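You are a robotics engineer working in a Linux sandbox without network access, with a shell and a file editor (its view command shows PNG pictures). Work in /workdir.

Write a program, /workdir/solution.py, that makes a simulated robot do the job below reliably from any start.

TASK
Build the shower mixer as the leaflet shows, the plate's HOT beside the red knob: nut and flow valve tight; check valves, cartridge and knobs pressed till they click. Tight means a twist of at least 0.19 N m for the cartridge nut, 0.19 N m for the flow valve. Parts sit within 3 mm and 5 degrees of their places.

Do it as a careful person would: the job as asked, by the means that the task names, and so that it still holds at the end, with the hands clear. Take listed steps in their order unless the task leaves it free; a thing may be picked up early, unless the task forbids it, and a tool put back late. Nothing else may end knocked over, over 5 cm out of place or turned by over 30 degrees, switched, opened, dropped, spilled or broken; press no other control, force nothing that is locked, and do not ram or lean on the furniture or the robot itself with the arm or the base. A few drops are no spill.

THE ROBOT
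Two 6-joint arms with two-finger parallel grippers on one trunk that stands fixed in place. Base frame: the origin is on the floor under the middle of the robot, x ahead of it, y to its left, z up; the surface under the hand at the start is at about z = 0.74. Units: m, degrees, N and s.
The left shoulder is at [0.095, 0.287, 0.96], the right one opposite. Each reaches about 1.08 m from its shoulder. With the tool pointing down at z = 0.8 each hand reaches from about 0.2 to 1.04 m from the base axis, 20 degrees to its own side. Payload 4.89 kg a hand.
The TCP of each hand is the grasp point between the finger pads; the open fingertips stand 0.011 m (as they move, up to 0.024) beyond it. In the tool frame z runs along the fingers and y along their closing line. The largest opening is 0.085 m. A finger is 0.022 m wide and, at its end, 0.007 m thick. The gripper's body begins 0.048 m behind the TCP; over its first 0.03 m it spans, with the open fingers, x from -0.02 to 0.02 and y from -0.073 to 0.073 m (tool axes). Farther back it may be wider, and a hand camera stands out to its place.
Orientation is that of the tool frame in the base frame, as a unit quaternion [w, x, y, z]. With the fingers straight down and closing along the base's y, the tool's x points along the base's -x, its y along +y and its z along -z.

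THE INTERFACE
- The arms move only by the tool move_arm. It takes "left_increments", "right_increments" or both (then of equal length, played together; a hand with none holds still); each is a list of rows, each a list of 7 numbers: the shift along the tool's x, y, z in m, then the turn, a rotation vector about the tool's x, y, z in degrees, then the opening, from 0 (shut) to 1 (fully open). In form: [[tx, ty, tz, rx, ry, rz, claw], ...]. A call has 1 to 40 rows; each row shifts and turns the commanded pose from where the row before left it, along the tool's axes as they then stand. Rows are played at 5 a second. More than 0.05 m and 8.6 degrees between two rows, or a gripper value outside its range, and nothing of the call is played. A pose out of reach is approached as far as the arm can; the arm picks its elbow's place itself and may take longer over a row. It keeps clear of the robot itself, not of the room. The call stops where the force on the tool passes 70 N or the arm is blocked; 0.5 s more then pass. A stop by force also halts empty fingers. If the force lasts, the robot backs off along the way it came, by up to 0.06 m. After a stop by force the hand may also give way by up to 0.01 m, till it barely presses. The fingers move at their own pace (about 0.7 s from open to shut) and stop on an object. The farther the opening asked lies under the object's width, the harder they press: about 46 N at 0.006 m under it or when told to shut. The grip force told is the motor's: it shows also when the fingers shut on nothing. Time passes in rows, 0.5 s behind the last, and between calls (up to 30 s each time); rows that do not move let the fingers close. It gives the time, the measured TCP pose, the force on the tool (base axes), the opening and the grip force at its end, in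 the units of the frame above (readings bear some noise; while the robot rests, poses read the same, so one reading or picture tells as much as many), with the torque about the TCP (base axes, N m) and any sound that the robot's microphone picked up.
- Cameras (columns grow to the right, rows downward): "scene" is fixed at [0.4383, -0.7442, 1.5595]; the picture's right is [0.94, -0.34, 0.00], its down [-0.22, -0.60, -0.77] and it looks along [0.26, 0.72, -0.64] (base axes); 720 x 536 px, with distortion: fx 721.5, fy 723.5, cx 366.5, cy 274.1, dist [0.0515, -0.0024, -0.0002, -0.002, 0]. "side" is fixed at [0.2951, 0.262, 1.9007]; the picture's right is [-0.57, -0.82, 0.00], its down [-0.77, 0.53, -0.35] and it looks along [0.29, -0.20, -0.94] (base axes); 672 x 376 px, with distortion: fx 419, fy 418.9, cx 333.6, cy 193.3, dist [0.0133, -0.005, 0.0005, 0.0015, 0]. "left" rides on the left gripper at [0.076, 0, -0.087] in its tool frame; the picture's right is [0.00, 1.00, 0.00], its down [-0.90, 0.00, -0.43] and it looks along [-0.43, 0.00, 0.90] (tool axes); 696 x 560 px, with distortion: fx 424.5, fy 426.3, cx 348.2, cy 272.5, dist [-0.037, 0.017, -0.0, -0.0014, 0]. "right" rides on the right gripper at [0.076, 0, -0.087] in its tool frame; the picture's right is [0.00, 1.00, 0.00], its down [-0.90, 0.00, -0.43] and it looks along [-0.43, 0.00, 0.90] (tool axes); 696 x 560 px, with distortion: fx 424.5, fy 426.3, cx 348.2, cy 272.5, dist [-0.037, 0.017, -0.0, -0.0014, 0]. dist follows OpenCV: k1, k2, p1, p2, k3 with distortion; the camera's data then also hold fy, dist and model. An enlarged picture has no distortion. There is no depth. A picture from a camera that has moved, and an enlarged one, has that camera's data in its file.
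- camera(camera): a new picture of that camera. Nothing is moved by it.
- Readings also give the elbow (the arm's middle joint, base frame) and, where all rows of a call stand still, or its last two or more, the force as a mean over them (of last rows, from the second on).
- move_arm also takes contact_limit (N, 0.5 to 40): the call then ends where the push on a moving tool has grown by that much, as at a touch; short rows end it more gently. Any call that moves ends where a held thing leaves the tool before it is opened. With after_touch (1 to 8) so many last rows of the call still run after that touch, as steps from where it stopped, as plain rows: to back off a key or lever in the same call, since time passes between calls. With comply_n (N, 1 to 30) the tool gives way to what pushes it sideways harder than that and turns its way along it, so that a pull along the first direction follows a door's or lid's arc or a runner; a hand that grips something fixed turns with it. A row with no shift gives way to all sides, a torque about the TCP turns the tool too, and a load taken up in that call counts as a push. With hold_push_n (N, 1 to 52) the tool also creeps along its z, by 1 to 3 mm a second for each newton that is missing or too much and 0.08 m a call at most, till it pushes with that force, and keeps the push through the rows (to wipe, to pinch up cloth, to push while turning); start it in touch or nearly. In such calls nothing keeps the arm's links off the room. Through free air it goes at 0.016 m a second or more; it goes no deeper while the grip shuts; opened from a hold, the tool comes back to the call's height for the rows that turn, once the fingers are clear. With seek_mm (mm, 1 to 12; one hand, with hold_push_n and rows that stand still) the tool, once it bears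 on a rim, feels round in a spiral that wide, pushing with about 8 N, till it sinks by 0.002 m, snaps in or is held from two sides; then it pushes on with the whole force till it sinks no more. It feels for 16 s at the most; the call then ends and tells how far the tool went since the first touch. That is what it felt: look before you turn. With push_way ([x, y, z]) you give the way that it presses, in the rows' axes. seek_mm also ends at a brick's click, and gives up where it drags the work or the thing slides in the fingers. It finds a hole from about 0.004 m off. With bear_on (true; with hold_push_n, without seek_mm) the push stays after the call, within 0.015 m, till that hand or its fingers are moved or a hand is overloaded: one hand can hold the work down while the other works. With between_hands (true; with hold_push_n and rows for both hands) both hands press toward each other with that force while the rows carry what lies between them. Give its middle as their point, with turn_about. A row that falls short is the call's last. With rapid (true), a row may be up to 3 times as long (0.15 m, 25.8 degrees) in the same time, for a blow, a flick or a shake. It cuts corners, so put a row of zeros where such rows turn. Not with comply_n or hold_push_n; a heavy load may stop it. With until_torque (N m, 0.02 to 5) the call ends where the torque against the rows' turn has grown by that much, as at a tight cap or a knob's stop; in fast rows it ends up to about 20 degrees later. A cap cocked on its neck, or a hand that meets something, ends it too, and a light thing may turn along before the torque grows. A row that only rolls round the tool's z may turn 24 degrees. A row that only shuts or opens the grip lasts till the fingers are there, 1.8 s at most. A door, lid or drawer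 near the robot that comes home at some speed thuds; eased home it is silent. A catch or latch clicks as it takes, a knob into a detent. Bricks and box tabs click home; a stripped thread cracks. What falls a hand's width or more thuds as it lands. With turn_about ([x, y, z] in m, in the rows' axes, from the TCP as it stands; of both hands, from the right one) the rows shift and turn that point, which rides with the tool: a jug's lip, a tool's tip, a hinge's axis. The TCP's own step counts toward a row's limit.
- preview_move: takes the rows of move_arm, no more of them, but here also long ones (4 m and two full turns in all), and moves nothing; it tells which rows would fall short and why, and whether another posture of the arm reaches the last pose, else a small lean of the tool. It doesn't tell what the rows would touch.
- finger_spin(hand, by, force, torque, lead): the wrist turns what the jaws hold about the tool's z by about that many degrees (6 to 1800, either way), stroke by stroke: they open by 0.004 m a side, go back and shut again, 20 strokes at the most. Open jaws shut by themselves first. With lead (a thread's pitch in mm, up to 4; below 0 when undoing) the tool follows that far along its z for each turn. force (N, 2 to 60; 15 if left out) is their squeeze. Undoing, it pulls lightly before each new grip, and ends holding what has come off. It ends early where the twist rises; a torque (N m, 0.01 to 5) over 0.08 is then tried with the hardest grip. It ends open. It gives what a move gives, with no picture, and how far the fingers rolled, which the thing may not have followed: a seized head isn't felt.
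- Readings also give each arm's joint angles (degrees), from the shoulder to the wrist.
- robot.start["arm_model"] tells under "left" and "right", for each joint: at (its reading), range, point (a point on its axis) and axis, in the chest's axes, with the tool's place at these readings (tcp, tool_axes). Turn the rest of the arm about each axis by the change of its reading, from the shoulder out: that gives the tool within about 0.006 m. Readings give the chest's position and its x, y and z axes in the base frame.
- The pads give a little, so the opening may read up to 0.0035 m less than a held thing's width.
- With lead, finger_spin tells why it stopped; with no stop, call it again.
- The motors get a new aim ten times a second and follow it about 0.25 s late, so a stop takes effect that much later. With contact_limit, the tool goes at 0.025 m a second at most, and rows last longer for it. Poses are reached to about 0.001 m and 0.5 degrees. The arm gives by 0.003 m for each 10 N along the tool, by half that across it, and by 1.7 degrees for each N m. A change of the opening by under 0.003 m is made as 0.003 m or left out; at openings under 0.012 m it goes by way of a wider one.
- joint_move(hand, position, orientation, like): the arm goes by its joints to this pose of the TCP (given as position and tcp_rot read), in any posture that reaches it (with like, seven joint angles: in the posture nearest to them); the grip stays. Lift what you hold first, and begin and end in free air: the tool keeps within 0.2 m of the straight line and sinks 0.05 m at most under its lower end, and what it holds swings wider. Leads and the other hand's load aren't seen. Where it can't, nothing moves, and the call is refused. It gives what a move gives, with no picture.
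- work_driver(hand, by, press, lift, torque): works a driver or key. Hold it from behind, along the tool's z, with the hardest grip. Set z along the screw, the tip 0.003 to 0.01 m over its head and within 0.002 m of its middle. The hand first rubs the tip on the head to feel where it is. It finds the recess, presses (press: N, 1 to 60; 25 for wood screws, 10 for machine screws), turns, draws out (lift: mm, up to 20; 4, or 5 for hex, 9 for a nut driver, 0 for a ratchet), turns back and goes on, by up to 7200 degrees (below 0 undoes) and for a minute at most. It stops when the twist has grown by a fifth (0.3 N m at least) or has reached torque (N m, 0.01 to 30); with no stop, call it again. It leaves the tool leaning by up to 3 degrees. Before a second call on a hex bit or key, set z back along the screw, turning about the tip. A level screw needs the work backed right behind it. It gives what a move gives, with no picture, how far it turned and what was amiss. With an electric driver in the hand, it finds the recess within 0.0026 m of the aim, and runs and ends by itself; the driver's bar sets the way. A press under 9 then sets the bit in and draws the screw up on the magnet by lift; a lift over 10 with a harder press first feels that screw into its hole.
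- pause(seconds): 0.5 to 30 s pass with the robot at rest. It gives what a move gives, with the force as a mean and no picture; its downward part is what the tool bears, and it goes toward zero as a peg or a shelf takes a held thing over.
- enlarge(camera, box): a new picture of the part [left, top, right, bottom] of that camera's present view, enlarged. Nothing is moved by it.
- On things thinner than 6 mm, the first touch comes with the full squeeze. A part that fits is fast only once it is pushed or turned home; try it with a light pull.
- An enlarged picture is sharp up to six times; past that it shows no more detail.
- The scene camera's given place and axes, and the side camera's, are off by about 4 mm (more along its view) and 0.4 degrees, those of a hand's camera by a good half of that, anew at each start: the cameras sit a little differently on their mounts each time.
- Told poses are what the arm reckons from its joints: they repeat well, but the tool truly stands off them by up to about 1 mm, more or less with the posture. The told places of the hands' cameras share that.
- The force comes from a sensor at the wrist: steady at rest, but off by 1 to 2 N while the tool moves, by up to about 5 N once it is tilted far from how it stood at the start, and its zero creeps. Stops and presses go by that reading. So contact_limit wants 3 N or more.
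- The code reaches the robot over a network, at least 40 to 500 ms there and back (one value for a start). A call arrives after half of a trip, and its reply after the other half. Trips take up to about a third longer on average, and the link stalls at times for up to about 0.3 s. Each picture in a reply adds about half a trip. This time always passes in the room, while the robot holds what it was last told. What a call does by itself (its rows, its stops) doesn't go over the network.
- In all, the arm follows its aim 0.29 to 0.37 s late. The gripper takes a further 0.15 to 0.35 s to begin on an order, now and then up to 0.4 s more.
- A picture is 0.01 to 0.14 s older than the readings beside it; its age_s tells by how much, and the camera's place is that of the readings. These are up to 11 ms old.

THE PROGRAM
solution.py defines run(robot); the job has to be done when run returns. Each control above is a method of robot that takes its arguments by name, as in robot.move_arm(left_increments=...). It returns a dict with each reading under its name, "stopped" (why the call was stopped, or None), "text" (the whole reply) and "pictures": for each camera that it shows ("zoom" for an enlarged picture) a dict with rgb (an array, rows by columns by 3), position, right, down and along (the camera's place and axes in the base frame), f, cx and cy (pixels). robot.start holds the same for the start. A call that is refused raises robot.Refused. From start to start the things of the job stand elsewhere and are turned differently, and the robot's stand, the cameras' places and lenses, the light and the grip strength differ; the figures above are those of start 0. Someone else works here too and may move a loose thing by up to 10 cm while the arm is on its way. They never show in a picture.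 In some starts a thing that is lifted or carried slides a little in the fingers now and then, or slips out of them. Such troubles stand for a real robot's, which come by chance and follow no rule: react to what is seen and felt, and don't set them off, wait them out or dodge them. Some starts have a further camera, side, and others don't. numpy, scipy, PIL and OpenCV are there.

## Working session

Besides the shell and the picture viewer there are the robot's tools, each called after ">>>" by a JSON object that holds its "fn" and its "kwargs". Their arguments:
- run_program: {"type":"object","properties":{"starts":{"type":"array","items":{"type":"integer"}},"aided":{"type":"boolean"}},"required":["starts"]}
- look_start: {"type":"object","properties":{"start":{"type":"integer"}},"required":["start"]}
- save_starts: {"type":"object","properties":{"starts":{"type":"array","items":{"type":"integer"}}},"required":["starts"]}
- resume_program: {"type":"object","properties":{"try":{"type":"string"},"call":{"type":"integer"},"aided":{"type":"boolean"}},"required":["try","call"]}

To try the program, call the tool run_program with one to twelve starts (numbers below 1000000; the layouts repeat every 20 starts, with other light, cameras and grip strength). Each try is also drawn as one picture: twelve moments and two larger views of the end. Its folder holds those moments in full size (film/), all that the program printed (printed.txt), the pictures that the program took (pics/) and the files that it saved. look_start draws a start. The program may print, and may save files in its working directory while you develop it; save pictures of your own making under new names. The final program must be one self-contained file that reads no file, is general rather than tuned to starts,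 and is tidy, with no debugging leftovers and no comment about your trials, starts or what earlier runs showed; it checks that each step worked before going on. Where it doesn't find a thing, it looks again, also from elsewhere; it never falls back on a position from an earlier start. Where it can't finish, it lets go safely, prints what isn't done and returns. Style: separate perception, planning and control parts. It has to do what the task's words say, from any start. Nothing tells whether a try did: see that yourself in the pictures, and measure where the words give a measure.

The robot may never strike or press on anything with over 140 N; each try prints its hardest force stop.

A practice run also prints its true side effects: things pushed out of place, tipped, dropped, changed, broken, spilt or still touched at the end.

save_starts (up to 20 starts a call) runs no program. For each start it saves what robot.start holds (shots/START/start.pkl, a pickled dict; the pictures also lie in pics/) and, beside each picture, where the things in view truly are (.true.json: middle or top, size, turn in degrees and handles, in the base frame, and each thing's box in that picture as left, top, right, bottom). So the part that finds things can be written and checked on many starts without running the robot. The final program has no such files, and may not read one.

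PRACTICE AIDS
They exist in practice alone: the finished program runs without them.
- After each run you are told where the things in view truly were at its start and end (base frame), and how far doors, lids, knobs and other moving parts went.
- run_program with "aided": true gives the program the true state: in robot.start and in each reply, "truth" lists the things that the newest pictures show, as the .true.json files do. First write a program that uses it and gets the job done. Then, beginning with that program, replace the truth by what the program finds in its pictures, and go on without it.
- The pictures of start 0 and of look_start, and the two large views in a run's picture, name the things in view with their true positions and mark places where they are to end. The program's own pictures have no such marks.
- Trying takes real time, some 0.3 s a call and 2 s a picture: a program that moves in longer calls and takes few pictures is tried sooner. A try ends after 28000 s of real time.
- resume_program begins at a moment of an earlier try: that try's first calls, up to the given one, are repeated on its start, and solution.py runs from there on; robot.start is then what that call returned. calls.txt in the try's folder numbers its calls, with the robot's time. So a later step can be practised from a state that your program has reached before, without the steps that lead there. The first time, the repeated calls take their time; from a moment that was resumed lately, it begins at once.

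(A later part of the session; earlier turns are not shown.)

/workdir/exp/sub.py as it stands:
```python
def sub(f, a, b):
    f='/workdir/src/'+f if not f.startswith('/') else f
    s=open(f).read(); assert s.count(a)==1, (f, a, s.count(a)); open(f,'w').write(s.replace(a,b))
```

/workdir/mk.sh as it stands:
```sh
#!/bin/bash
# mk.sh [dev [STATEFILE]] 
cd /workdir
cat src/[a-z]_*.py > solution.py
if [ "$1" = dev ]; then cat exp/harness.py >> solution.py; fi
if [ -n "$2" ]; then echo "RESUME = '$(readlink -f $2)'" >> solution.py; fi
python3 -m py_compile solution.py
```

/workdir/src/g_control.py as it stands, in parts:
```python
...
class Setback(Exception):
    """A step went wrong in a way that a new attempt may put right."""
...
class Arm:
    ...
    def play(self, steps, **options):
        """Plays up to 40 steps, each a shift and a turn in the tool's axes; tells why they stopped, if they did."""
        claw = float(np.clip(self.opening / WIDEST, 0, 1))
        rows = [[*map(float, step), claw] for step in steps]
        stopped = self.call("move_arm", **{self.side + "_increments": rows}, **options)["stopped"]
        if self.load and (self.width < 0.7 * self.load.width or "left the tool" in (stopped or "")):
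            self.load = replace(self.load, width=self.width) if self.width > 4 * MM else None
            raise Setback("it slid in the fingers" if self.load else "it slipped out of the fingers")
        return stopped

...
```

```bash
cd /workdir && for r in 034_start67 034_start87 034_start71; do awk '/=== cover plate/{p=1} /=== red knob/{p=0} p' runs/$r/log.txt | tail -12 | tr -s ' ' | cut -c1-170; echo; done
```

```text
 fit f0389_066_body_shift q0.00 [797.6 89.1 740. ] y2 t0.0 moved[0. 0. 0.] 0.0deg 
390 1196s r feel<insert<handle incr=3 limi=4.0 p[799.7 41. 876.8] y153 t0 F[ 0.1 0. -0.4] w58.3 
391 1201s r feel<engage<insert incr=23 limi=4.0 p[800.4 40.5 837.1] y152 t0 F[-0.3 0.2 1. ] w58.3 @ 23 (right hand): touch; the commanded pose now lies on the row's line,
392 1202s r feel<engage<insert incr=3 limi=4.0 p[800.3 40.4 837. ] y152 t0 F[0.2 0.3 1. ] w58.3 @ 3 (right hand): touch; the commanded pose now lies on the row's line, as
393 1204s r wait<push<fasten incr=6 n=6 p[800.5 40.4 837. ] y152 t0 F[0.5 0. 3.9] w58.3 
394 1206s r wait<push<fasten incr=4 n=2 p[800.4 40.2 837.3] y152 t0 F[ 0.3 0.1 -0.7] w58.3 
395 1207s r wait<open<fasten incr=1 p[800.4 40.2 837.4] y152 t0 F[-0.1 -0.1 0.8] w70.7 
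396 1209s r rise<fasten<handle incr=6 p[800.1 40.3 912.5] y152 t0 F[ 0.4 -0.1 0.4] w70.7 
397 1210s r wait<open<looks_seated incr=1 p[800.1 40.3 912.4] y152 t0 F[ 0.2 -0.5 0.2] w85.3 
 fit f0398_067_body_shift q0.69 [798. 88.7 740.4] y2 t0.0 moved[ 0.4 -0.4 0.4] 0.3deg 
 fit f0398_068_seated q0.83 [797.9 88.6 813.6] y2 t0.2 moved[-0.1 -0.2 -0.9] 0.2deg 
>>> cover plate: fitted

 fit f0334_066_body_shift q0.00 [797.6 90.1 740. ] y2 t0.0 moved[0. 0. 0.] 0.0deg 
335 1141s l feel<insert<handle incr=3 limi=4.0 p[796.1 138.3 878.4] y32 t0 F[-0.4 0.3 -1. ] w58.5 
336 1147s l feel<engage<insert incr=24 limi=4.0 p[796.2 138.7 837. ] y32 t0 F[-0.3 0.2 0.7] w58.5 @ 24 (left hand): touch; the commanded pose now lies on the row's line, 
337 1148s l feel<engage<insert incr=3 limi=4.0 p[796.2 138.7 837. ] y32 t0 F[-0.1 0.2 1.1] w58.5 @ 3 (left hand): touch; the commanded pose now lies on the row's line, as
338 1150s l wait<push<fasten incr=6 n=6 p[796.2 138.7 836.9] y32 t0 F[-0.9 0.8 5.2] w58.5 
339 1152s l wait<push<fasten incr=4 n=2 p[796.2 138.7 837. ] y32 t0 F[-0.4 0.3 0.8] w58.5 
340 1154s l wait<open<fasten incr=1 p[796.2 138.7 837. ] y32 t0 F[-0.4 0.6 0.4] w70.7 
341 1156s l rise<fasten<handle incr=6 p[796.3 138.5 912.2] y32 t0 F[ 0. -0.2 -0.8] w70.7 
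342 1158s l wait<open<looks_seated incr=1 p[796.3 138.5 912.1] y32 t0 F[ 0. -0.1 -0.7] w85.1 
 fit f0343_067_body_shift q0.77 [797.8 90. 739.6] y2 t0.0 moved[ 0.2 -0. -0.4] 0.1deg 
 fit f0343_068_seated q0.84 [798. 90.7 813.6] y2 t0.2 moved[ 0.2 0.7 -0. ] 0.2deg 
>>> cover plate: fitted

 fit f0312_058_body_shift q0.00 [676.2 36.6 740. ] y-1 t0.0 moved[0. 0. 0.] 0.0deg 
313 978s r feel<insert<handle incr=3 limi=4.0 p[675.7 84.8 877.8] y151 t1 F[-0.3 0.5 -1.5] w58.4 
314 983s r feel<engage<insert incr=23 limi=4.0 p[675. 86.2 837.4] y151 t1 F[-0.7 0.1 0.4] w58.4 @ 23 (right hand): touch; the commanded pose now lies on the row's line, a
315 984s r feel<engage<insert incr=3 limi=4.0 p[675.5 86.1 837.3] y151 t1 F[0. 0. 0.7] w58.4 @ 3 (right hand): touch; the commanded pose now lies on the row's line, as fa
316 986s r wait<push<fasten incr=6 n=6 p[675.5 86.2 837.2] y151 t1 F[-1.8 -1.3 5.8] w58.4 
317 988s r wait<push<fasten incr=4 n=2 p[675.6 86.2 837.3] y151 t1 F[-0.4 -0.1 0.2] w58.4 
318 989s r wait<open<fasten incr=1 p[675.5 86.2 836.8] y151 t1 F[-0.6 0.2 0.4] w70.8 
319 991s r rise<fasten<handle incr=6 p[675.2 86. 911.2] y151 t1 F[ 0.1 0.4 -0.9] w70.8 
320 993s r wait<open<looks_seated incr=1 p[675.2 86. 911.2] y151 t1 F[ 0.1 0.2 -0.8] w85.2 
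 fit f0321_059_body_shift q0.71 [675.9 36.9 739.7] y-1 t0.0 moved[-0.4 0.2 -0.3] 0.2deg 
 fit f0321_060_seated q0.88 [676. 37.7 813.8] y-1 t0.2 moved[0.2 0.8 0.1] 0.2deg 
>>> cover plate: fitted
```

```bash
cd /workdir/exp && python3 - <<'E'
from sub import sub
sub('g_control.py', 'raise Setback("it slid in the fingers" if self.load else "it slipped out of the fingers")', 'raise Setback("it slipped in the fingers or out of them")')
E
cd /workdir && ./mk.sh && cp -r src old/src_025 && awk 'length>120' solution.py; wc -l solution.py; grep -nE "open\(['\"]|pickle|truth|imwrite|import (os|sys|time)" solution.py; python3 -m pyflakes solution.py 2>&1 | head; md5sum solution.py; tail -12 solution.py
```

```text
2129 solution.py
python3.13: No module named pyflakes
025b3322843b6ed3f391064e923e68f7  solution.py


def run(robot):
    job = Job(robot)
    try:
        job.build()
    except (Failure, Setback) as reason:
        print(f"giving up, since {reason}; not fitted:", ", ".join(part.name for part in job.scene.loose()))
    try:
        job.park()
    except Setback as setback:
        print(f"the hand could not be parked: {setback}")
```

>>> {"fn": "run_program", "kwargs": {"starts": [74,75,76,77,78,79,80,81,82,83]}}

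```text
start 74: the program ran to its end; ended at 1654 s after 543 calls; force stops 0; side effects: none; picture: runs/035_start74/film.png
truly, at the start (base frame, m): trim sleeve middle [0.64, 0.188, 0.769], turned -105.0 degrees; trim sleeve middle [0.684, 0.275, 0.769], turned -118.0 degrees; cover plate middle [0.798, -0.373, 0.747], turned -159.0 degrees; red check valve middle [0.673, 0.1, 0.747], turned 178.0 degrees; blue check valve middle [0.707, -0.069, 0.747], turned -117.0 degrees; thermostat cartridge middle [0.831, -0.072, 0.753], turned -26.0 degrees; cartridge nut middle [0.645, 0.356, 0.751], turned -104.0 degrees; flow valve middle [0.644, -0.069, 0.773], turned -115.0 degrees; temperature knob middle [0.872, 0.214, 0.757], turned 108.0 degrees; flow knob middle [0.705, -0.21, 0.757], turned -76.0 degrees; leaflet middle [1.022, -0.009, 0.873], turned -100.0 degrees
truly, at the end (base frame, m): trim sleeve middle [0.804, 0.111, 0.809], turned -83.0 degrees; trim sleeve middle [0.798, 0.016, 0.809], turned -112.0 degrees; cover plate middle [0.801, 0.064, 0.821], turned -93.0 degrees; red check valve middle [0.818, 0.062, 0.792], turned -113.0 degrees; blue check valve middle [0.784, 0.064, 0.792], turned -128.0 degrees; thermostat cartridge middle [0.804, 0.111, 0.816], turned -140.0 degrees; cartridge nut middle [0.804, 0.111, 0.807], turned -167.0 degrees; flow valve middle [0.798, 0.015, 0.819], turned -92.0 degrees; temperature knob middle [0.804, 0.111, 0.853], turned 82.0 degrees; flow knob middle [0.798, 0.015, 0.853], turned -77.0 degrees
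blue check valve: fitted
red check valve: it slipped in the fingers or out of them
red check valve: it slipped in the fingers or out of them
red check valve: it slipped in the fingers or out of them
red check valve: fitted
cartridge: it slipped in the fingers or out of them
cartridge: fitted
cartridge nut: fitted
flow valve: fitted
cartridge's sleeve: fitted
flow valve's sleeve: fitted
cover plate: fitted
red knob: fitted
black knob: it slipped in the fingers or out of them
black knob: fitted

start 75: the program ran to its end; ended at 1108 s after 358 calls; force stops 0; side effects: none; picture: runs/035_start75/film.png
truly, at the start (base frame, m): trim sleeve middle [0.665, 0.195, 0.769], turned -105.0 degrees; trim sleeve middle [0.633, 0.298, 0.769], turned 40.0 degrees; cover plate middle [0.749, -0.278, 0.747], turned -66.0 degrees; red check valve middle [0.517, 0.037, 0.747], turned 141.0 degrees; blue check valve middle [0.471, -0.125, 0.747], turned -35.0 degrees; thermostat cartridge middle [0.444, -0.021, 0.753], turned 4.0 degrees; cartridge nut middle [0.567, 0.206, 0.751], turned -43.0 degrees; flow valve middle [0.541, -0.203, 0.759], turned 122.0 degrees; temperature knob middle [0.759, 0.259, 0.757], turned -119.0 degrees; flow knob middle [0.529, -0.291, 0.757], turned -23.0 degrees
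truly, at the end (base frame, m): trim sleeve middle [0.658, -0.04, 0.809], turned -124.0 degrees; trim sleeve middle [0.651, 0.056, 0.809], turned 23.0 degrees; cover plate middle [0.654, 0.009, 0.821], turned -86.0 degrees; red check valve middle [0.671, 0.01, 0.792], turned 127.0 degrees; blue check valve middle [0.637, 0.007, 0.792], turned 36.0 degrees; thermostat cartridge middle [0.651, 0.056, 0.816], turned 154.0 degrees; cartridge nut middle [0.651, 0.056, 0.807], turned -107.0 degrees; flow valve middle [0.658, -0.04, 0.819], turned 96.0 degrees; temperature knob middle [0.651, 0.056, 0.853], turned -133.0 degrees; flow knob middle [0.658, -0.04, 0.853], turned -7.0 degrees
blue check valve: fitted
red check valve: fitted
cartridge: fitted
cartridge nut: fitted
flow valve: fitted
cartridge's sleeve: fitted
flow valve's sleeve: fitted
cover plate: fitted
red knob: fitted
black knob: fitted

start 76: the program ran to its end; ended at 1005 s after 368 calls; force stops 0; side effects: none; picture: runs/035_start76/film.png
truly, at the start (base frame, m): trim sleeve middle [0.593, 0.166, 0.769], turned 106.0 degrees; trim sleeve middle [0.784, 0.389, 0.769], turned 86.0 degrees; cover plate middle [0.955, -0.028, 0.747], turned -72.0 degrees; red check valve middle [0.628, 0.335, 0.747], turned -175.0 degrees; blue check valve middle [0.683, 0.079, 0.747], turned -67.0 degrees; thermostat cartridge middle [0.68, 0.391, 0.753], turned -104.0 degrees; cartridge nut middle [0.73, 0.561, 0.751], turned 5.0 degrees; flow valve middle [0.841, -0.005, 0.773], turned -80.0 degrees; temperature knob middle [0.801, 0.493, 0.757], turned 39.0 degrees; flow knob middle [0.77, 0.013, 0.757], turned -44.0 degrees
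truly, at the end (base frame, m): trim sleeve middle [0.793, 0.246, 0.809], turned 134.0 degrees; trim sleeve middle [0.804, 0.15, 0.809], turned 92.0 degrees; cover plate middle [0.799, 0.198, 0.821], turned -83.0 degrees; red check valve middle [0.816, 0.2, 0.792], turned 177.0 degrees; blue check valve middle [0.782, 0.196, 0.792], turned 89.0 degrees; thermostat cartridge middle [0.793, 0.246, 0.816], turned 66.0 degrees; cartridge nut middle [0.793, 0.246, 0.807], turned -68.0 degrees; flow valve middle [0.805, 0.151, 0.819], turned -81.0 degrees; temperature knob middle [0.793, 0.246, 0.853], turned 34.0 degrees; flow knob middle [0.805, 0.151, 0.853], turned -3.0 degrees
blue check valve: fitted
red check valve: fitted
cartridge: fitted
cartridge nut: fitted
flow valve: fitted
cartridge's sleeve: fitted
flow valve's sleeve: fitted
cover plate: fitted
red knob: fitted
black knob: fitted

start 77: the program ran to its end; ended at 1273 s after 432 calls; force stops 0; side effects: none; picture: runs/035_start77/film.png
truly, at the start (base frame, m): trim sleeve middle [0.605, -0.154, 0.769], turned 78.0 degrees; trim sleeve middle [0.771, 0.196, 0.769], turned 177.0 degrees; cover plate middle [0.867, -0.534, 0.747], turned 85.0 degrees; red check valve middle [0.697, -0.09, 0.747], turned -39.0 degrees; blue check valve middle [0.632, -0.22, 0.747], turned -56.0 degrees; thermostat cartridge middle [0.721, -0.01, 0.753], turned -144.0 degrees; cartridge nut middle [0.72, 0.091, 0.751], turned -117.0 degrees; flow valve middle [0.75, -0.364, 0.759], turned -96.0 degrees; temperature knob middle [0.925, -0.071, 0.757], turned -95.0 degrees; flow knob middle [0.602, -0.34, 0.757], turned 51.0 degrees
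truly, at the end (base frame, m): trim sleeve middle [0.807, -0.13, 0.809], turned 71.0 degrees; trim sleeve middle [0.789, -0.224, 0.809], turned 148.0 degrees; cover plate middle [0.798, -0.177, 0.821], turned -101.0 degrees; red check valve middle [0.815, -0.18, 0.792], turned -42.0 degrees; blue check valve middle [0.781, -0.174, 0.792], turned -156.0 degrees; thermostat cartridge middle [0.807, -0.13, 0.816], turned -22.0 degrees; cartridge nut middle [0.807, -0.13, 0.807], turned 168.0 degrees; flow valve middle [0.789, -0.224, 0.819], turned 23.0 degrees; temperature knob middle [0.807, -0.13, 0.853], turned -95.0 degrees; flow knob middle [0.789, -0.224, 0.853], turned 36.0 degrees
blue check valve: fitted
red check valve: fitted
cartridge: fitted
cartridge nut: fitted
flow valve: fitted
cartridge's sleeve: fitted
flow valve's sleeve: fitted
cover plate: it slipped in the fingers or out of them
cover plate: fitted
red knob: fitted
black knob: fitted

start 78: the program ran to its end; ended at 1040 s after 374 calls; force stops 0; side effects: none; picture: runs/035_start78/film.png
truly, at the start (base frame, m): trim sleeve middle [0.679, 0.256, 0.769], turned 95.0 degrees; trim sleeve middle [0.524, 0.091, 0.769], turned 107.0 degrees; cover plate middle [0.891, -0.314, 0.747], turned -23.0 degrees; red check valve middle [0.464, -0.098, 0.747], turned 155.0 degrees; blue check valve middle [0.528, -0.034, 0.747], turned 97.0 degrees; thermostat cartridge middle [0.616, 0.165, 0.753], turned -133.0 degrees; cartridge nut middle [0.511, 0.194, 0.751], turned -154.0 degrees; flow valve middle [0.688, -0.286, 0.759], turned 33.0 degrees; temperature knob middle [0.704, 0.136, 0.757], turned -3.0 degrees; flow knob middle [0.459, -0.212, 0.757], turned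 16.0 degrees; leaflet middle [0.855, 0.046, 0.873], turned -96.0 degrees
truly, at the end (base frame, m): trim sleeve middle [0.654, 0.003, 0.809], turned 82.0 degrees; trim sleeve middle [0.65, -0.093, 0.809], turned 94.0 degrees; cover plate middle [0.652, -0.044, 0.821], turned -92.0 degrees; red check valve middle [0.668, -0.045, 0.792], turned 177.0 degrees; blue check valve middle [0.634, -0.044, 0.792], turned 159.0 degrees; thermostat cartridge middle [0.653, 0.003, 0.816], turned -10.0 degrees; cartridge nut middle [0.653, 0.003, 0.807], turned -121.0 degrees; flow valve middle [0.649, -0.093, 0.819], turned 89.0 degrees; temperature knob middle [0.653, 0.003, 0.853], turned -27.0 degrees; flow knob middle [0.649, -0.093, 0.853], turned 28.0 degrees
blue check valve: fitted
red check valve: fitted
cartridge: fitted
cartridge nut: fitted
flow valve: fitted
cartridge's sleeve: fitted
flow valve's sleeve: fitted
cover plate: fitted
red knob: fitted
black knob: fitted

start 79: the program ran to its end; ended at 1099 s after 364 calls; force stops 0; side effects: none; picture: runs/035_start79/film.png
truly, at the start (base frame, m): trim sleeve middle [0.523, 0.052, 0.769], turned -86.0 degrees; trim sleeve middle [0.702, 0.4, 0.769], turned 76.0 degrees; cover plate middle [0.909, -0.186, 0.747], turned -83.0 degrees; red check valve middle [0.74, 0.28, 0.747], turned -52.0 degrees; blue check valve middle [0.672, -0.055, 0.747], turned 176.0 degrees; thermostat cartridge middle [0.605, 0.057, 0.753], turned -65.0 degrees; cartridge nut middle [0.441, 0.237, 0.751], turned -14.0 degrees; flow valve middle [0.762, -0.058, 0.773], turned -70.0 degrees; temperature knob middle [0.674, 0.314, 0.757], turned -73.0 degrees; flow knob middle [0.684, -0.162,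 0.757], turned -87.0 degrees
truly, at the end (base frame, m): trim sleeve middle [0.742, 0.046, 0.809], turned -85.0 degrees; trim sleeve middle [0.723, 0.141, 0.809], turned 56.0 degrees; cover plate middle [0.732, 0.093, 0.821], turned -78.0 degrees; red check valve middle [0.749, 0.097, 0.792], turned 53.0 degrees; blue check valve middle [0.716, 0.09, 0.792], turned -158.0 degrees; thermostat cartridge middle [0.723, 0.14, 0.816], turned 117.0 degrees; cartridge nut middle [0.723, 0.141, 0.807], turned -51.0 degrees; flow valve middle [0.742, 0.046, 0.819], turned -76.0 degrees; temperature knob middle [0.723, 0.14, 0.853], turned -87.0 degrees; flow knob middle [0.742, 0.046, 0.853], turned -85.0 degrees
blue check valve: fitted
red check valve: fitted
cartridge: fitted
cartridge nut: fitted
flow valve: fitted
cartridge's sleeve: fitted
flow valve's sleeve: fitted
cover plate: fitted
red knob: fitted
black knob: fitted

start 80: the program ran to its end; ended at 1184 s after 360 calls; force stops 0; side effects: none; picture: runs/035_start80/film.png
truly, at the start (base frame, m): trim sleeve middle [0.782, 0.252, 0.769], turned -114.0 degrees; trim sleeve middle [0.657, 0.442, 0.769], turned -180.0 degrees; cover plate middle [0.829, -0.212, 0.747], turned -132.0 degrees; red check valve middle [0.591, 0.142, 0.747], turned -107.0 degrees; blue check valve middle [0.651, -0.146, 0.747], turned -56.0 degrees; thermostat cartridge middle [0.496, 0.061, 0.753], turned 178.0 degrees; cartridge nut middle [0.408, 0.338, 0.751], turned 2.0 degrees; flow valve middle [0.642, -0.044, 0.759], turned -140.0 degrees; temperature knob middle [0.762, 0.339, 0.757], turned 78.0 degrees; flow knob middle [0.767, -0.024, 0.757], turned 172.0 degrees
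truly, at the end (base frame, m): trim sleeve middle [0.69, 0.171, 0.809], turned -110.0 degrees; trim sleeve middle [0.702, 0.075, 0.809], turned 147.0 degrees; cover plate middle [0.696, 0.122, 0.821], turned -82.0 degrees; red check valve middle [0.712, 0.125, 0.792], turned -146.0 degrees; blue check valve middle [0.678, 0.12, 0.792], turned 81.0 degrees; thermostat cartridge middle [0.689, 0.17, 0.816], turned 39.0 degrees; cartridge nut middle [0.689, 0.17, 0.807], turned -38.0 degrees; flow valve middle [0.702, 0.075, 0.819], turned -80.0 degrees; temperature knob middle [0.689, 0.17, 0.853], turned 88.0 degrees; flow knob middle [0.702, 0.075, 0.853], turned -172.0 degrees
blue check valve: fitted
red check valve: fitted
cartridge: fitted
cartridge nut: fitted
flow valve: fitted
cartridge's sleeve: fitted
flow valve's sleeve: fitted
cover plate: fitted
red knob: fitted
black knob: fitted

start 81: the program ran to its end; ended at 1252 s after 410 calls; force stops 0; side effects: none; picture: runs/035_start81/film.png
truly, at the start (base frame, m): trim sleeve middle [0.69, -0.075, 0.769], turned -68.0 degrees; trim sleeve middle [0.548, -0.004, 0.769], turned 117.0 degrees; cover plate middle [0.961, -0.541, 0.747], turned 7.0 degrees; red check valve middle [0.796, 0.094, 0.747], turned 108.0 degrees; blue check valve middle [0.655, -0.219, 0.747], turned 120.0 degrees; thermostat cartridge middle [0.924, -0.244, 0.753], turned -72.0 degrees; cartridge nut middle [0.733, 0.096, 0.751], turned -135.0 degrees; flow valve middle [0.824, -0.366, 0.759], turned 97.0 degrees; temperature knob middle [0.903, -0.026, 0.757], turned 139.0 degrees; flow knob middle [0.622, -0.305, 0.757], turned -118.0 degrees
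truly, at the end (base frame, m): trim sleeve middle [0.817, -0.111, 0.809], turned -57.0 degrees; trim sleeve middle [0.802, -0.206, 0.809], turned 82.0 degrees; cover plate middle [0.81, -0.159, 0.821], turned -99.0 degrees; red check valve middle [0.826, -0.162, 0.792], turned 158.0 degrees; blue check valve middle [0.793, -0.157, 0.792], turned -85.0 degrees; thermostat cartridge middle [0.817, -0.112, 0.816], turned -180.0 degrees; cartridge nut middle [0.817, -0.112, 0.807], turned -85.0 degrees; flow valve middle [0.802, -0.207, 0.819], turned 148.0 degrees; temperature knob middle [0.818, -0.111, 0.853], turned 135.0 degrees; flow knob middle [0.802, -0.207, 0.853], turned -114.0 degrees
blue check valve: fitted
red check valve: fitted
cartridge: fitted
cartridge nut: fitted
flow valve: fitted
cartridge's sleeve: fitted
flow valve's sleeve: the fingers closed to 0 mm instead of 51 mm
flow valve's sleeve: fitted
cover plate: fitted
red knob: fitted
black knob: fitted

start 82: the program ran to its end; ended at 1377 s after 435 calls; force stops 0; side effects: none; picture: runs/035_start82/film.png
truly, at the start (base frame, m): trim sleeve middle [0.568, 0.17, 0.769], turned 94.0 degrees; trim sleeve middle [0.574, 0.325, 0.769], turned 153.0 degrees; cover plate middle [0.951, -0.243, 0.747], turned 23.0 degrees; red check valve middle [0.642, 0.062, 0.747], turned 127.0 degrees; blue check valve middle [0.72, -0.231, 0.747], turned -37.0 degrees; thermostat cartridge middle [0.868, -0.034, 0.753], turned -105.0 degrees; cartridge nut middle [0.651, 0.256, 0.751], turned -90.0 degrees; flow valve middle [0.783, -0.101, 0.758], turned 58.0 degrees; temperature knob middle [0.779, 0.261, 0.757], turned 153.0 degrees; flow knob middle [0.644, -0.061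, 0.757], turned -62.0 degrees
truly, at the end (base frame, m): trim sleeve middle [0.753, 0.079, 0.809], turned 73.0 degrees; trim sleeve middle [0.769, -0.016, 0.809], turned 87.0 degrees; cover plate middle [0.761, 0.032, 0.821], turned -81.0 degrees; red check valve middle [0.777, 0.034, 0.792], turned 164.0 degrees; blue check valve middle [0.744, 0.029, 0.792], turned 88.0 degrees; thermostat cartridge middle [0.753, 0.079, 0.816], turned 46.0 degrees; cartridge nut middle [0.753, 0.079, 0.807], turned -119.0 degrees; flow valve middle [0.769, -0.016, 0.819], turned 103.0 degrees; temperature knob middle [0.753, 0.079, 0.853], turned 129.0 degrees; flow knob middle [0.769, -0.016, 0.853], turned -83.0 degrees
blue check valve: fitted
red check valve: fitted
cartridge: fitted
cartridge nut: fitted
flow valve: it is not where it was
flow valve: fitted
cartridge's sleeve: it slipped in the fingers or out of them
cartridge's sleeve: fitted
flow valve's sleeve: it slipped in the fingers or out of them
flow valve's sleeve: fitted
cover plate: fitted
red knob: fitted
black knob: fitted

start 83: the program ran to its end; ended at 1064 s after 367 calls; force stops 0; side effects: none; picture: runs/035_start83/film.png
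truly, at the start (base frame, m): trim sleeve middle [0.554, 0.167, 0.769], turned 95.0 degrees; trim sleeve middle [0.751, 0.246, 0.769], turned -142.0 degrees; cover plate middle [0.802, -0.368, 0.747], turned 59.0 degrees; red check valve middle [0.486, 0.042, 0.747], turned -134.0 degrees; blue check valve middle [0.5, -0.117, 0.747], turned -74.0 degrees; thermostat cartridge middle [0.776, 0.006, 0.753], turned 98.0 degrees; cartridge nut middle [0.539, 0.245, 0.751], turned 174.0 degrees; flow valve middle [0.717, -0.149, 0.759], turned -13.0 degrees; temperature knob middle [0.637, 0.225, 0.757], turned -3.0 degrees; flow knob middle [0.646, -0.26, 0.757], turned 121.0 degrees
truly, at the end (base frame, m): trim sleeve middle [0.644, 0.019, 0.809], turned 82.0 degrees; trim sleeve middle [0.648, -0.077, 0.809], turned -166.0 degrees; cover plate middle [0.646, -0.03, 0.821], turned -88.0 degrees; red check valve middle [0.663, -0.028, 0.792], turned -168.0 degrees; blue check valve middle [0.629, -0.029, 0.792], turned 78.0 degrees; thermostat cartridge middle [0.645, 0.019, 0.816], turned -71.0 degrees; cartridge nut middle [0.644, 0.019, 0.807], turned 142.0 degrees; flow valve middle [0.647, -0.077, 0.819], turned -25.0 degrees; temperature knob middle [0.645, 0.019, 0.853], turned -7.0 degrees; flow knob middle [0.647, -0.077, 0.853], turned 127.0 degrees
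blue check valve: fitted
red check valve: fitted
cartridge: fitted
cartridge nut: fitted
flow valve: fitted
cartridge's sleeve: fitted
flow valve's sleeve: fitted
cover plate: fitted
red knob: fitted
black knob: fitted
```

```bash
cd /workdir && cp solution.py old/solution_final_035.py && ls runs/035_start74 && grep -m3 -i "spin" runs/035_start74/calls.txt | cut -c1-400; grep -m2 -iE "snap|click|heard" runs/035_start74/calls.txt | cut -c1-300; ls runs/035_start74/pics | tail -4; ls runs/035_start74/film; cat $(ls runs/035_start74/pics/*scene.json | head -1) | head -c 600
```

```text
calls.txt
film
film.png
pics
printed.txt
solution.py
366 1053.7 s finger_spin
367 1093.7 s finger_spin
391 1202.5 s finger_spin
585_zoom.json
585_zoom.png
586_zoom.json
586_zoom.png
00_0s.png
01_38s.png
02_125s.png
03_203s.png
04_283s.png
05_402s.png
06_498s.png
07_690s.png
08_953s.png
09_1269s.png
10_1483s.png
11_1654s.png
{"position": [0.4298, 0.8708, 1.8919], "right": [-0.951, -0.3092, 0.0], "down": [-0.2337, 0.7188, -0.6547], "along": [0.2024, -0.6226, -0.7559], "f": 721.5, "cx": 366.5, "cy": 274.1, "fy": 723.5, "dist": [0.0515, -0.0024, -0.0002, -0.002, 0], "model": "radial", "age_s": 0.083}
```

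View /workdir/runs/035_start74/film.png

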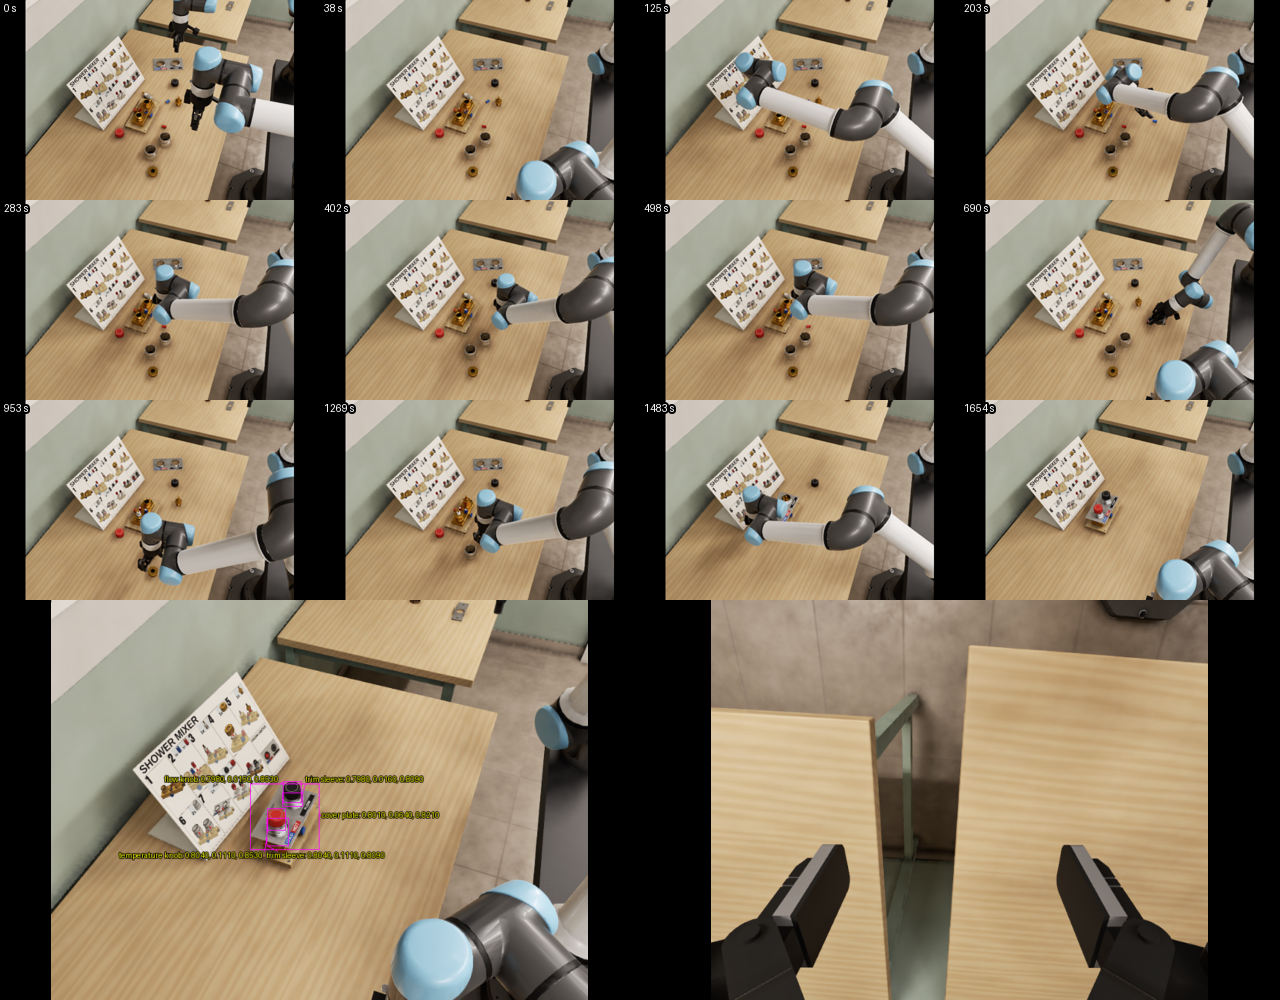

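```bash
cd /workdir && md5sum solution.py old/solution_final_035.py && python3 -m py_compile solution.py && wc -l solution.py && grep -nE "open\(|imwrite|np\.save|np\.load|pickle|truth" solution.py; for d in runs/035_start*; do echo "== $d"; cat $d/printed.txt; done
```

```text
025b3322843b6ed3f391064e923e68f7  solution.py
025b3322843b6ed3f391064e923e68f7  old/solution_final_035.py
2129 solution.py
1679:    def open(self, opening):
1686:        self.open(0.0)
1918:        arm.open(WIDEST)
1974:                arm.open(min(arm.width + 0.01, WIDEST))
2008:        arm.open(plan.opening)
2032:        arm.open(plan.opening)
2096:        arm.open((plan.grip.width + 12) * MM)
2114:        arm.open(0.0)
== runs/035_start74
blue check valve: fitted
red check valve: it slipped in the fingers or out of them
red check valve: it slipped in the fingers or out of them
red check valve: it slipped in the fingers or out of them
red check valve: fitted
cartridge: it slipped in the fingers or out of them
cartridge: fitted
cartridge nut: fitted
flow valve: fitted
cartridge's sleeve: fitted
flow valve's sleeve: fitted
cover plate: fitted
red knob: fitted
black knob: it slipped in the fingers or out of them
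black knob: fitted
== runs/035_start75
blue check valve: fitted
red check valve: fitted
cartridge: fitted
cartridge nut: fitted
flow valve: fitted
cartridge's sleeve: fitted
flow valve's sleeve: fitted
cover plate: fitted
red knob: fitted
black knob: fitted
== runs/035_start76
blue check valve: fitted
red check valve: fitted
cartridge: fitted
cartridge nut: fitted
flow valve: fitted
cartridge's sleeve: fitted
flow valve's sleeve: fitted
cover plate: fitted
red knob: fitted
black knob: fitted
== runs/035_start77
blue check valve: fitted
red check valve: fitted
cartridge: fitted
cartridge nut: fitted
flow valve: fitted
cartridge's sleeve: fitted
flow valve's sleeve: fitted
cover plate: it slipped in the fingers or out of them
cover plate: fitted
red knob: fitted
black knob: fitted
== runs/035_start78
blue check valve: fitted
red check valve: fitted
cartridge: fitted
cartridge nut: fitted
flow valve: fitted
cartridge's sleeve: fitted
flow valve's sleeve: fitted
cover plate: fitted
red knob: fitted
black knob: fitted
== runs/035_start79
blue check valve: fitted
red check valve: fitted
cartridge: fitted
cartridge nut: fitted
flow valve: fitted
cartridge's sleeve: fitted
flow valve's sleeve: fitted
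cover plate: fitted
red knob: fitted
black knob: fitted
== runs/035_start80
blue check valve: fitted
red check valve: fitted
cartridge: fitted
cartridge nut: fitted
flow valve: fitted
cartridge's sleeve: fitted
flow valve's sleeve: fitted
cover plate: fitted
red knob: fitted
black knob: fitted
== runs/035_start81
blue check valve: fitted
red check valve: fitted
cartridge: fitted
cartridge nut: fitted
flow valve: fitted
cartridge's sleeve: fitted
flow valve's sleeve: the fingers closed to 0 mm instead of 51 mm
flow valve's sleeve: fitted
cover plate: fitted
red knob: fitted
black knob: fitted
== runs/035_start82
blue check valve: fitted
red check valve: fitted
cartridge: fitted
cartridge nut: fitted
flow valve: it is not where it was
flow valve: fitted
cartridge's sleeve: it slipped in the fingers or out of them
cartridge's sleeve: fitted
flow valve's sleeve: it slipped in the fingers or out of them
flow valve's sleeve: fitted
cover plate: fitted
red knob: fitted
black knob: fitted
== runs/035_start83
blue check valve: fitted
red check valve: fitted
cartridge: fitted
cartridge nut: fitted
flow valve: fitted
cartridge's sleeve: fitted
flow valve's sleeve: fitted
cover plate: fitted
red knob: fitted
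black knob: fitted
```

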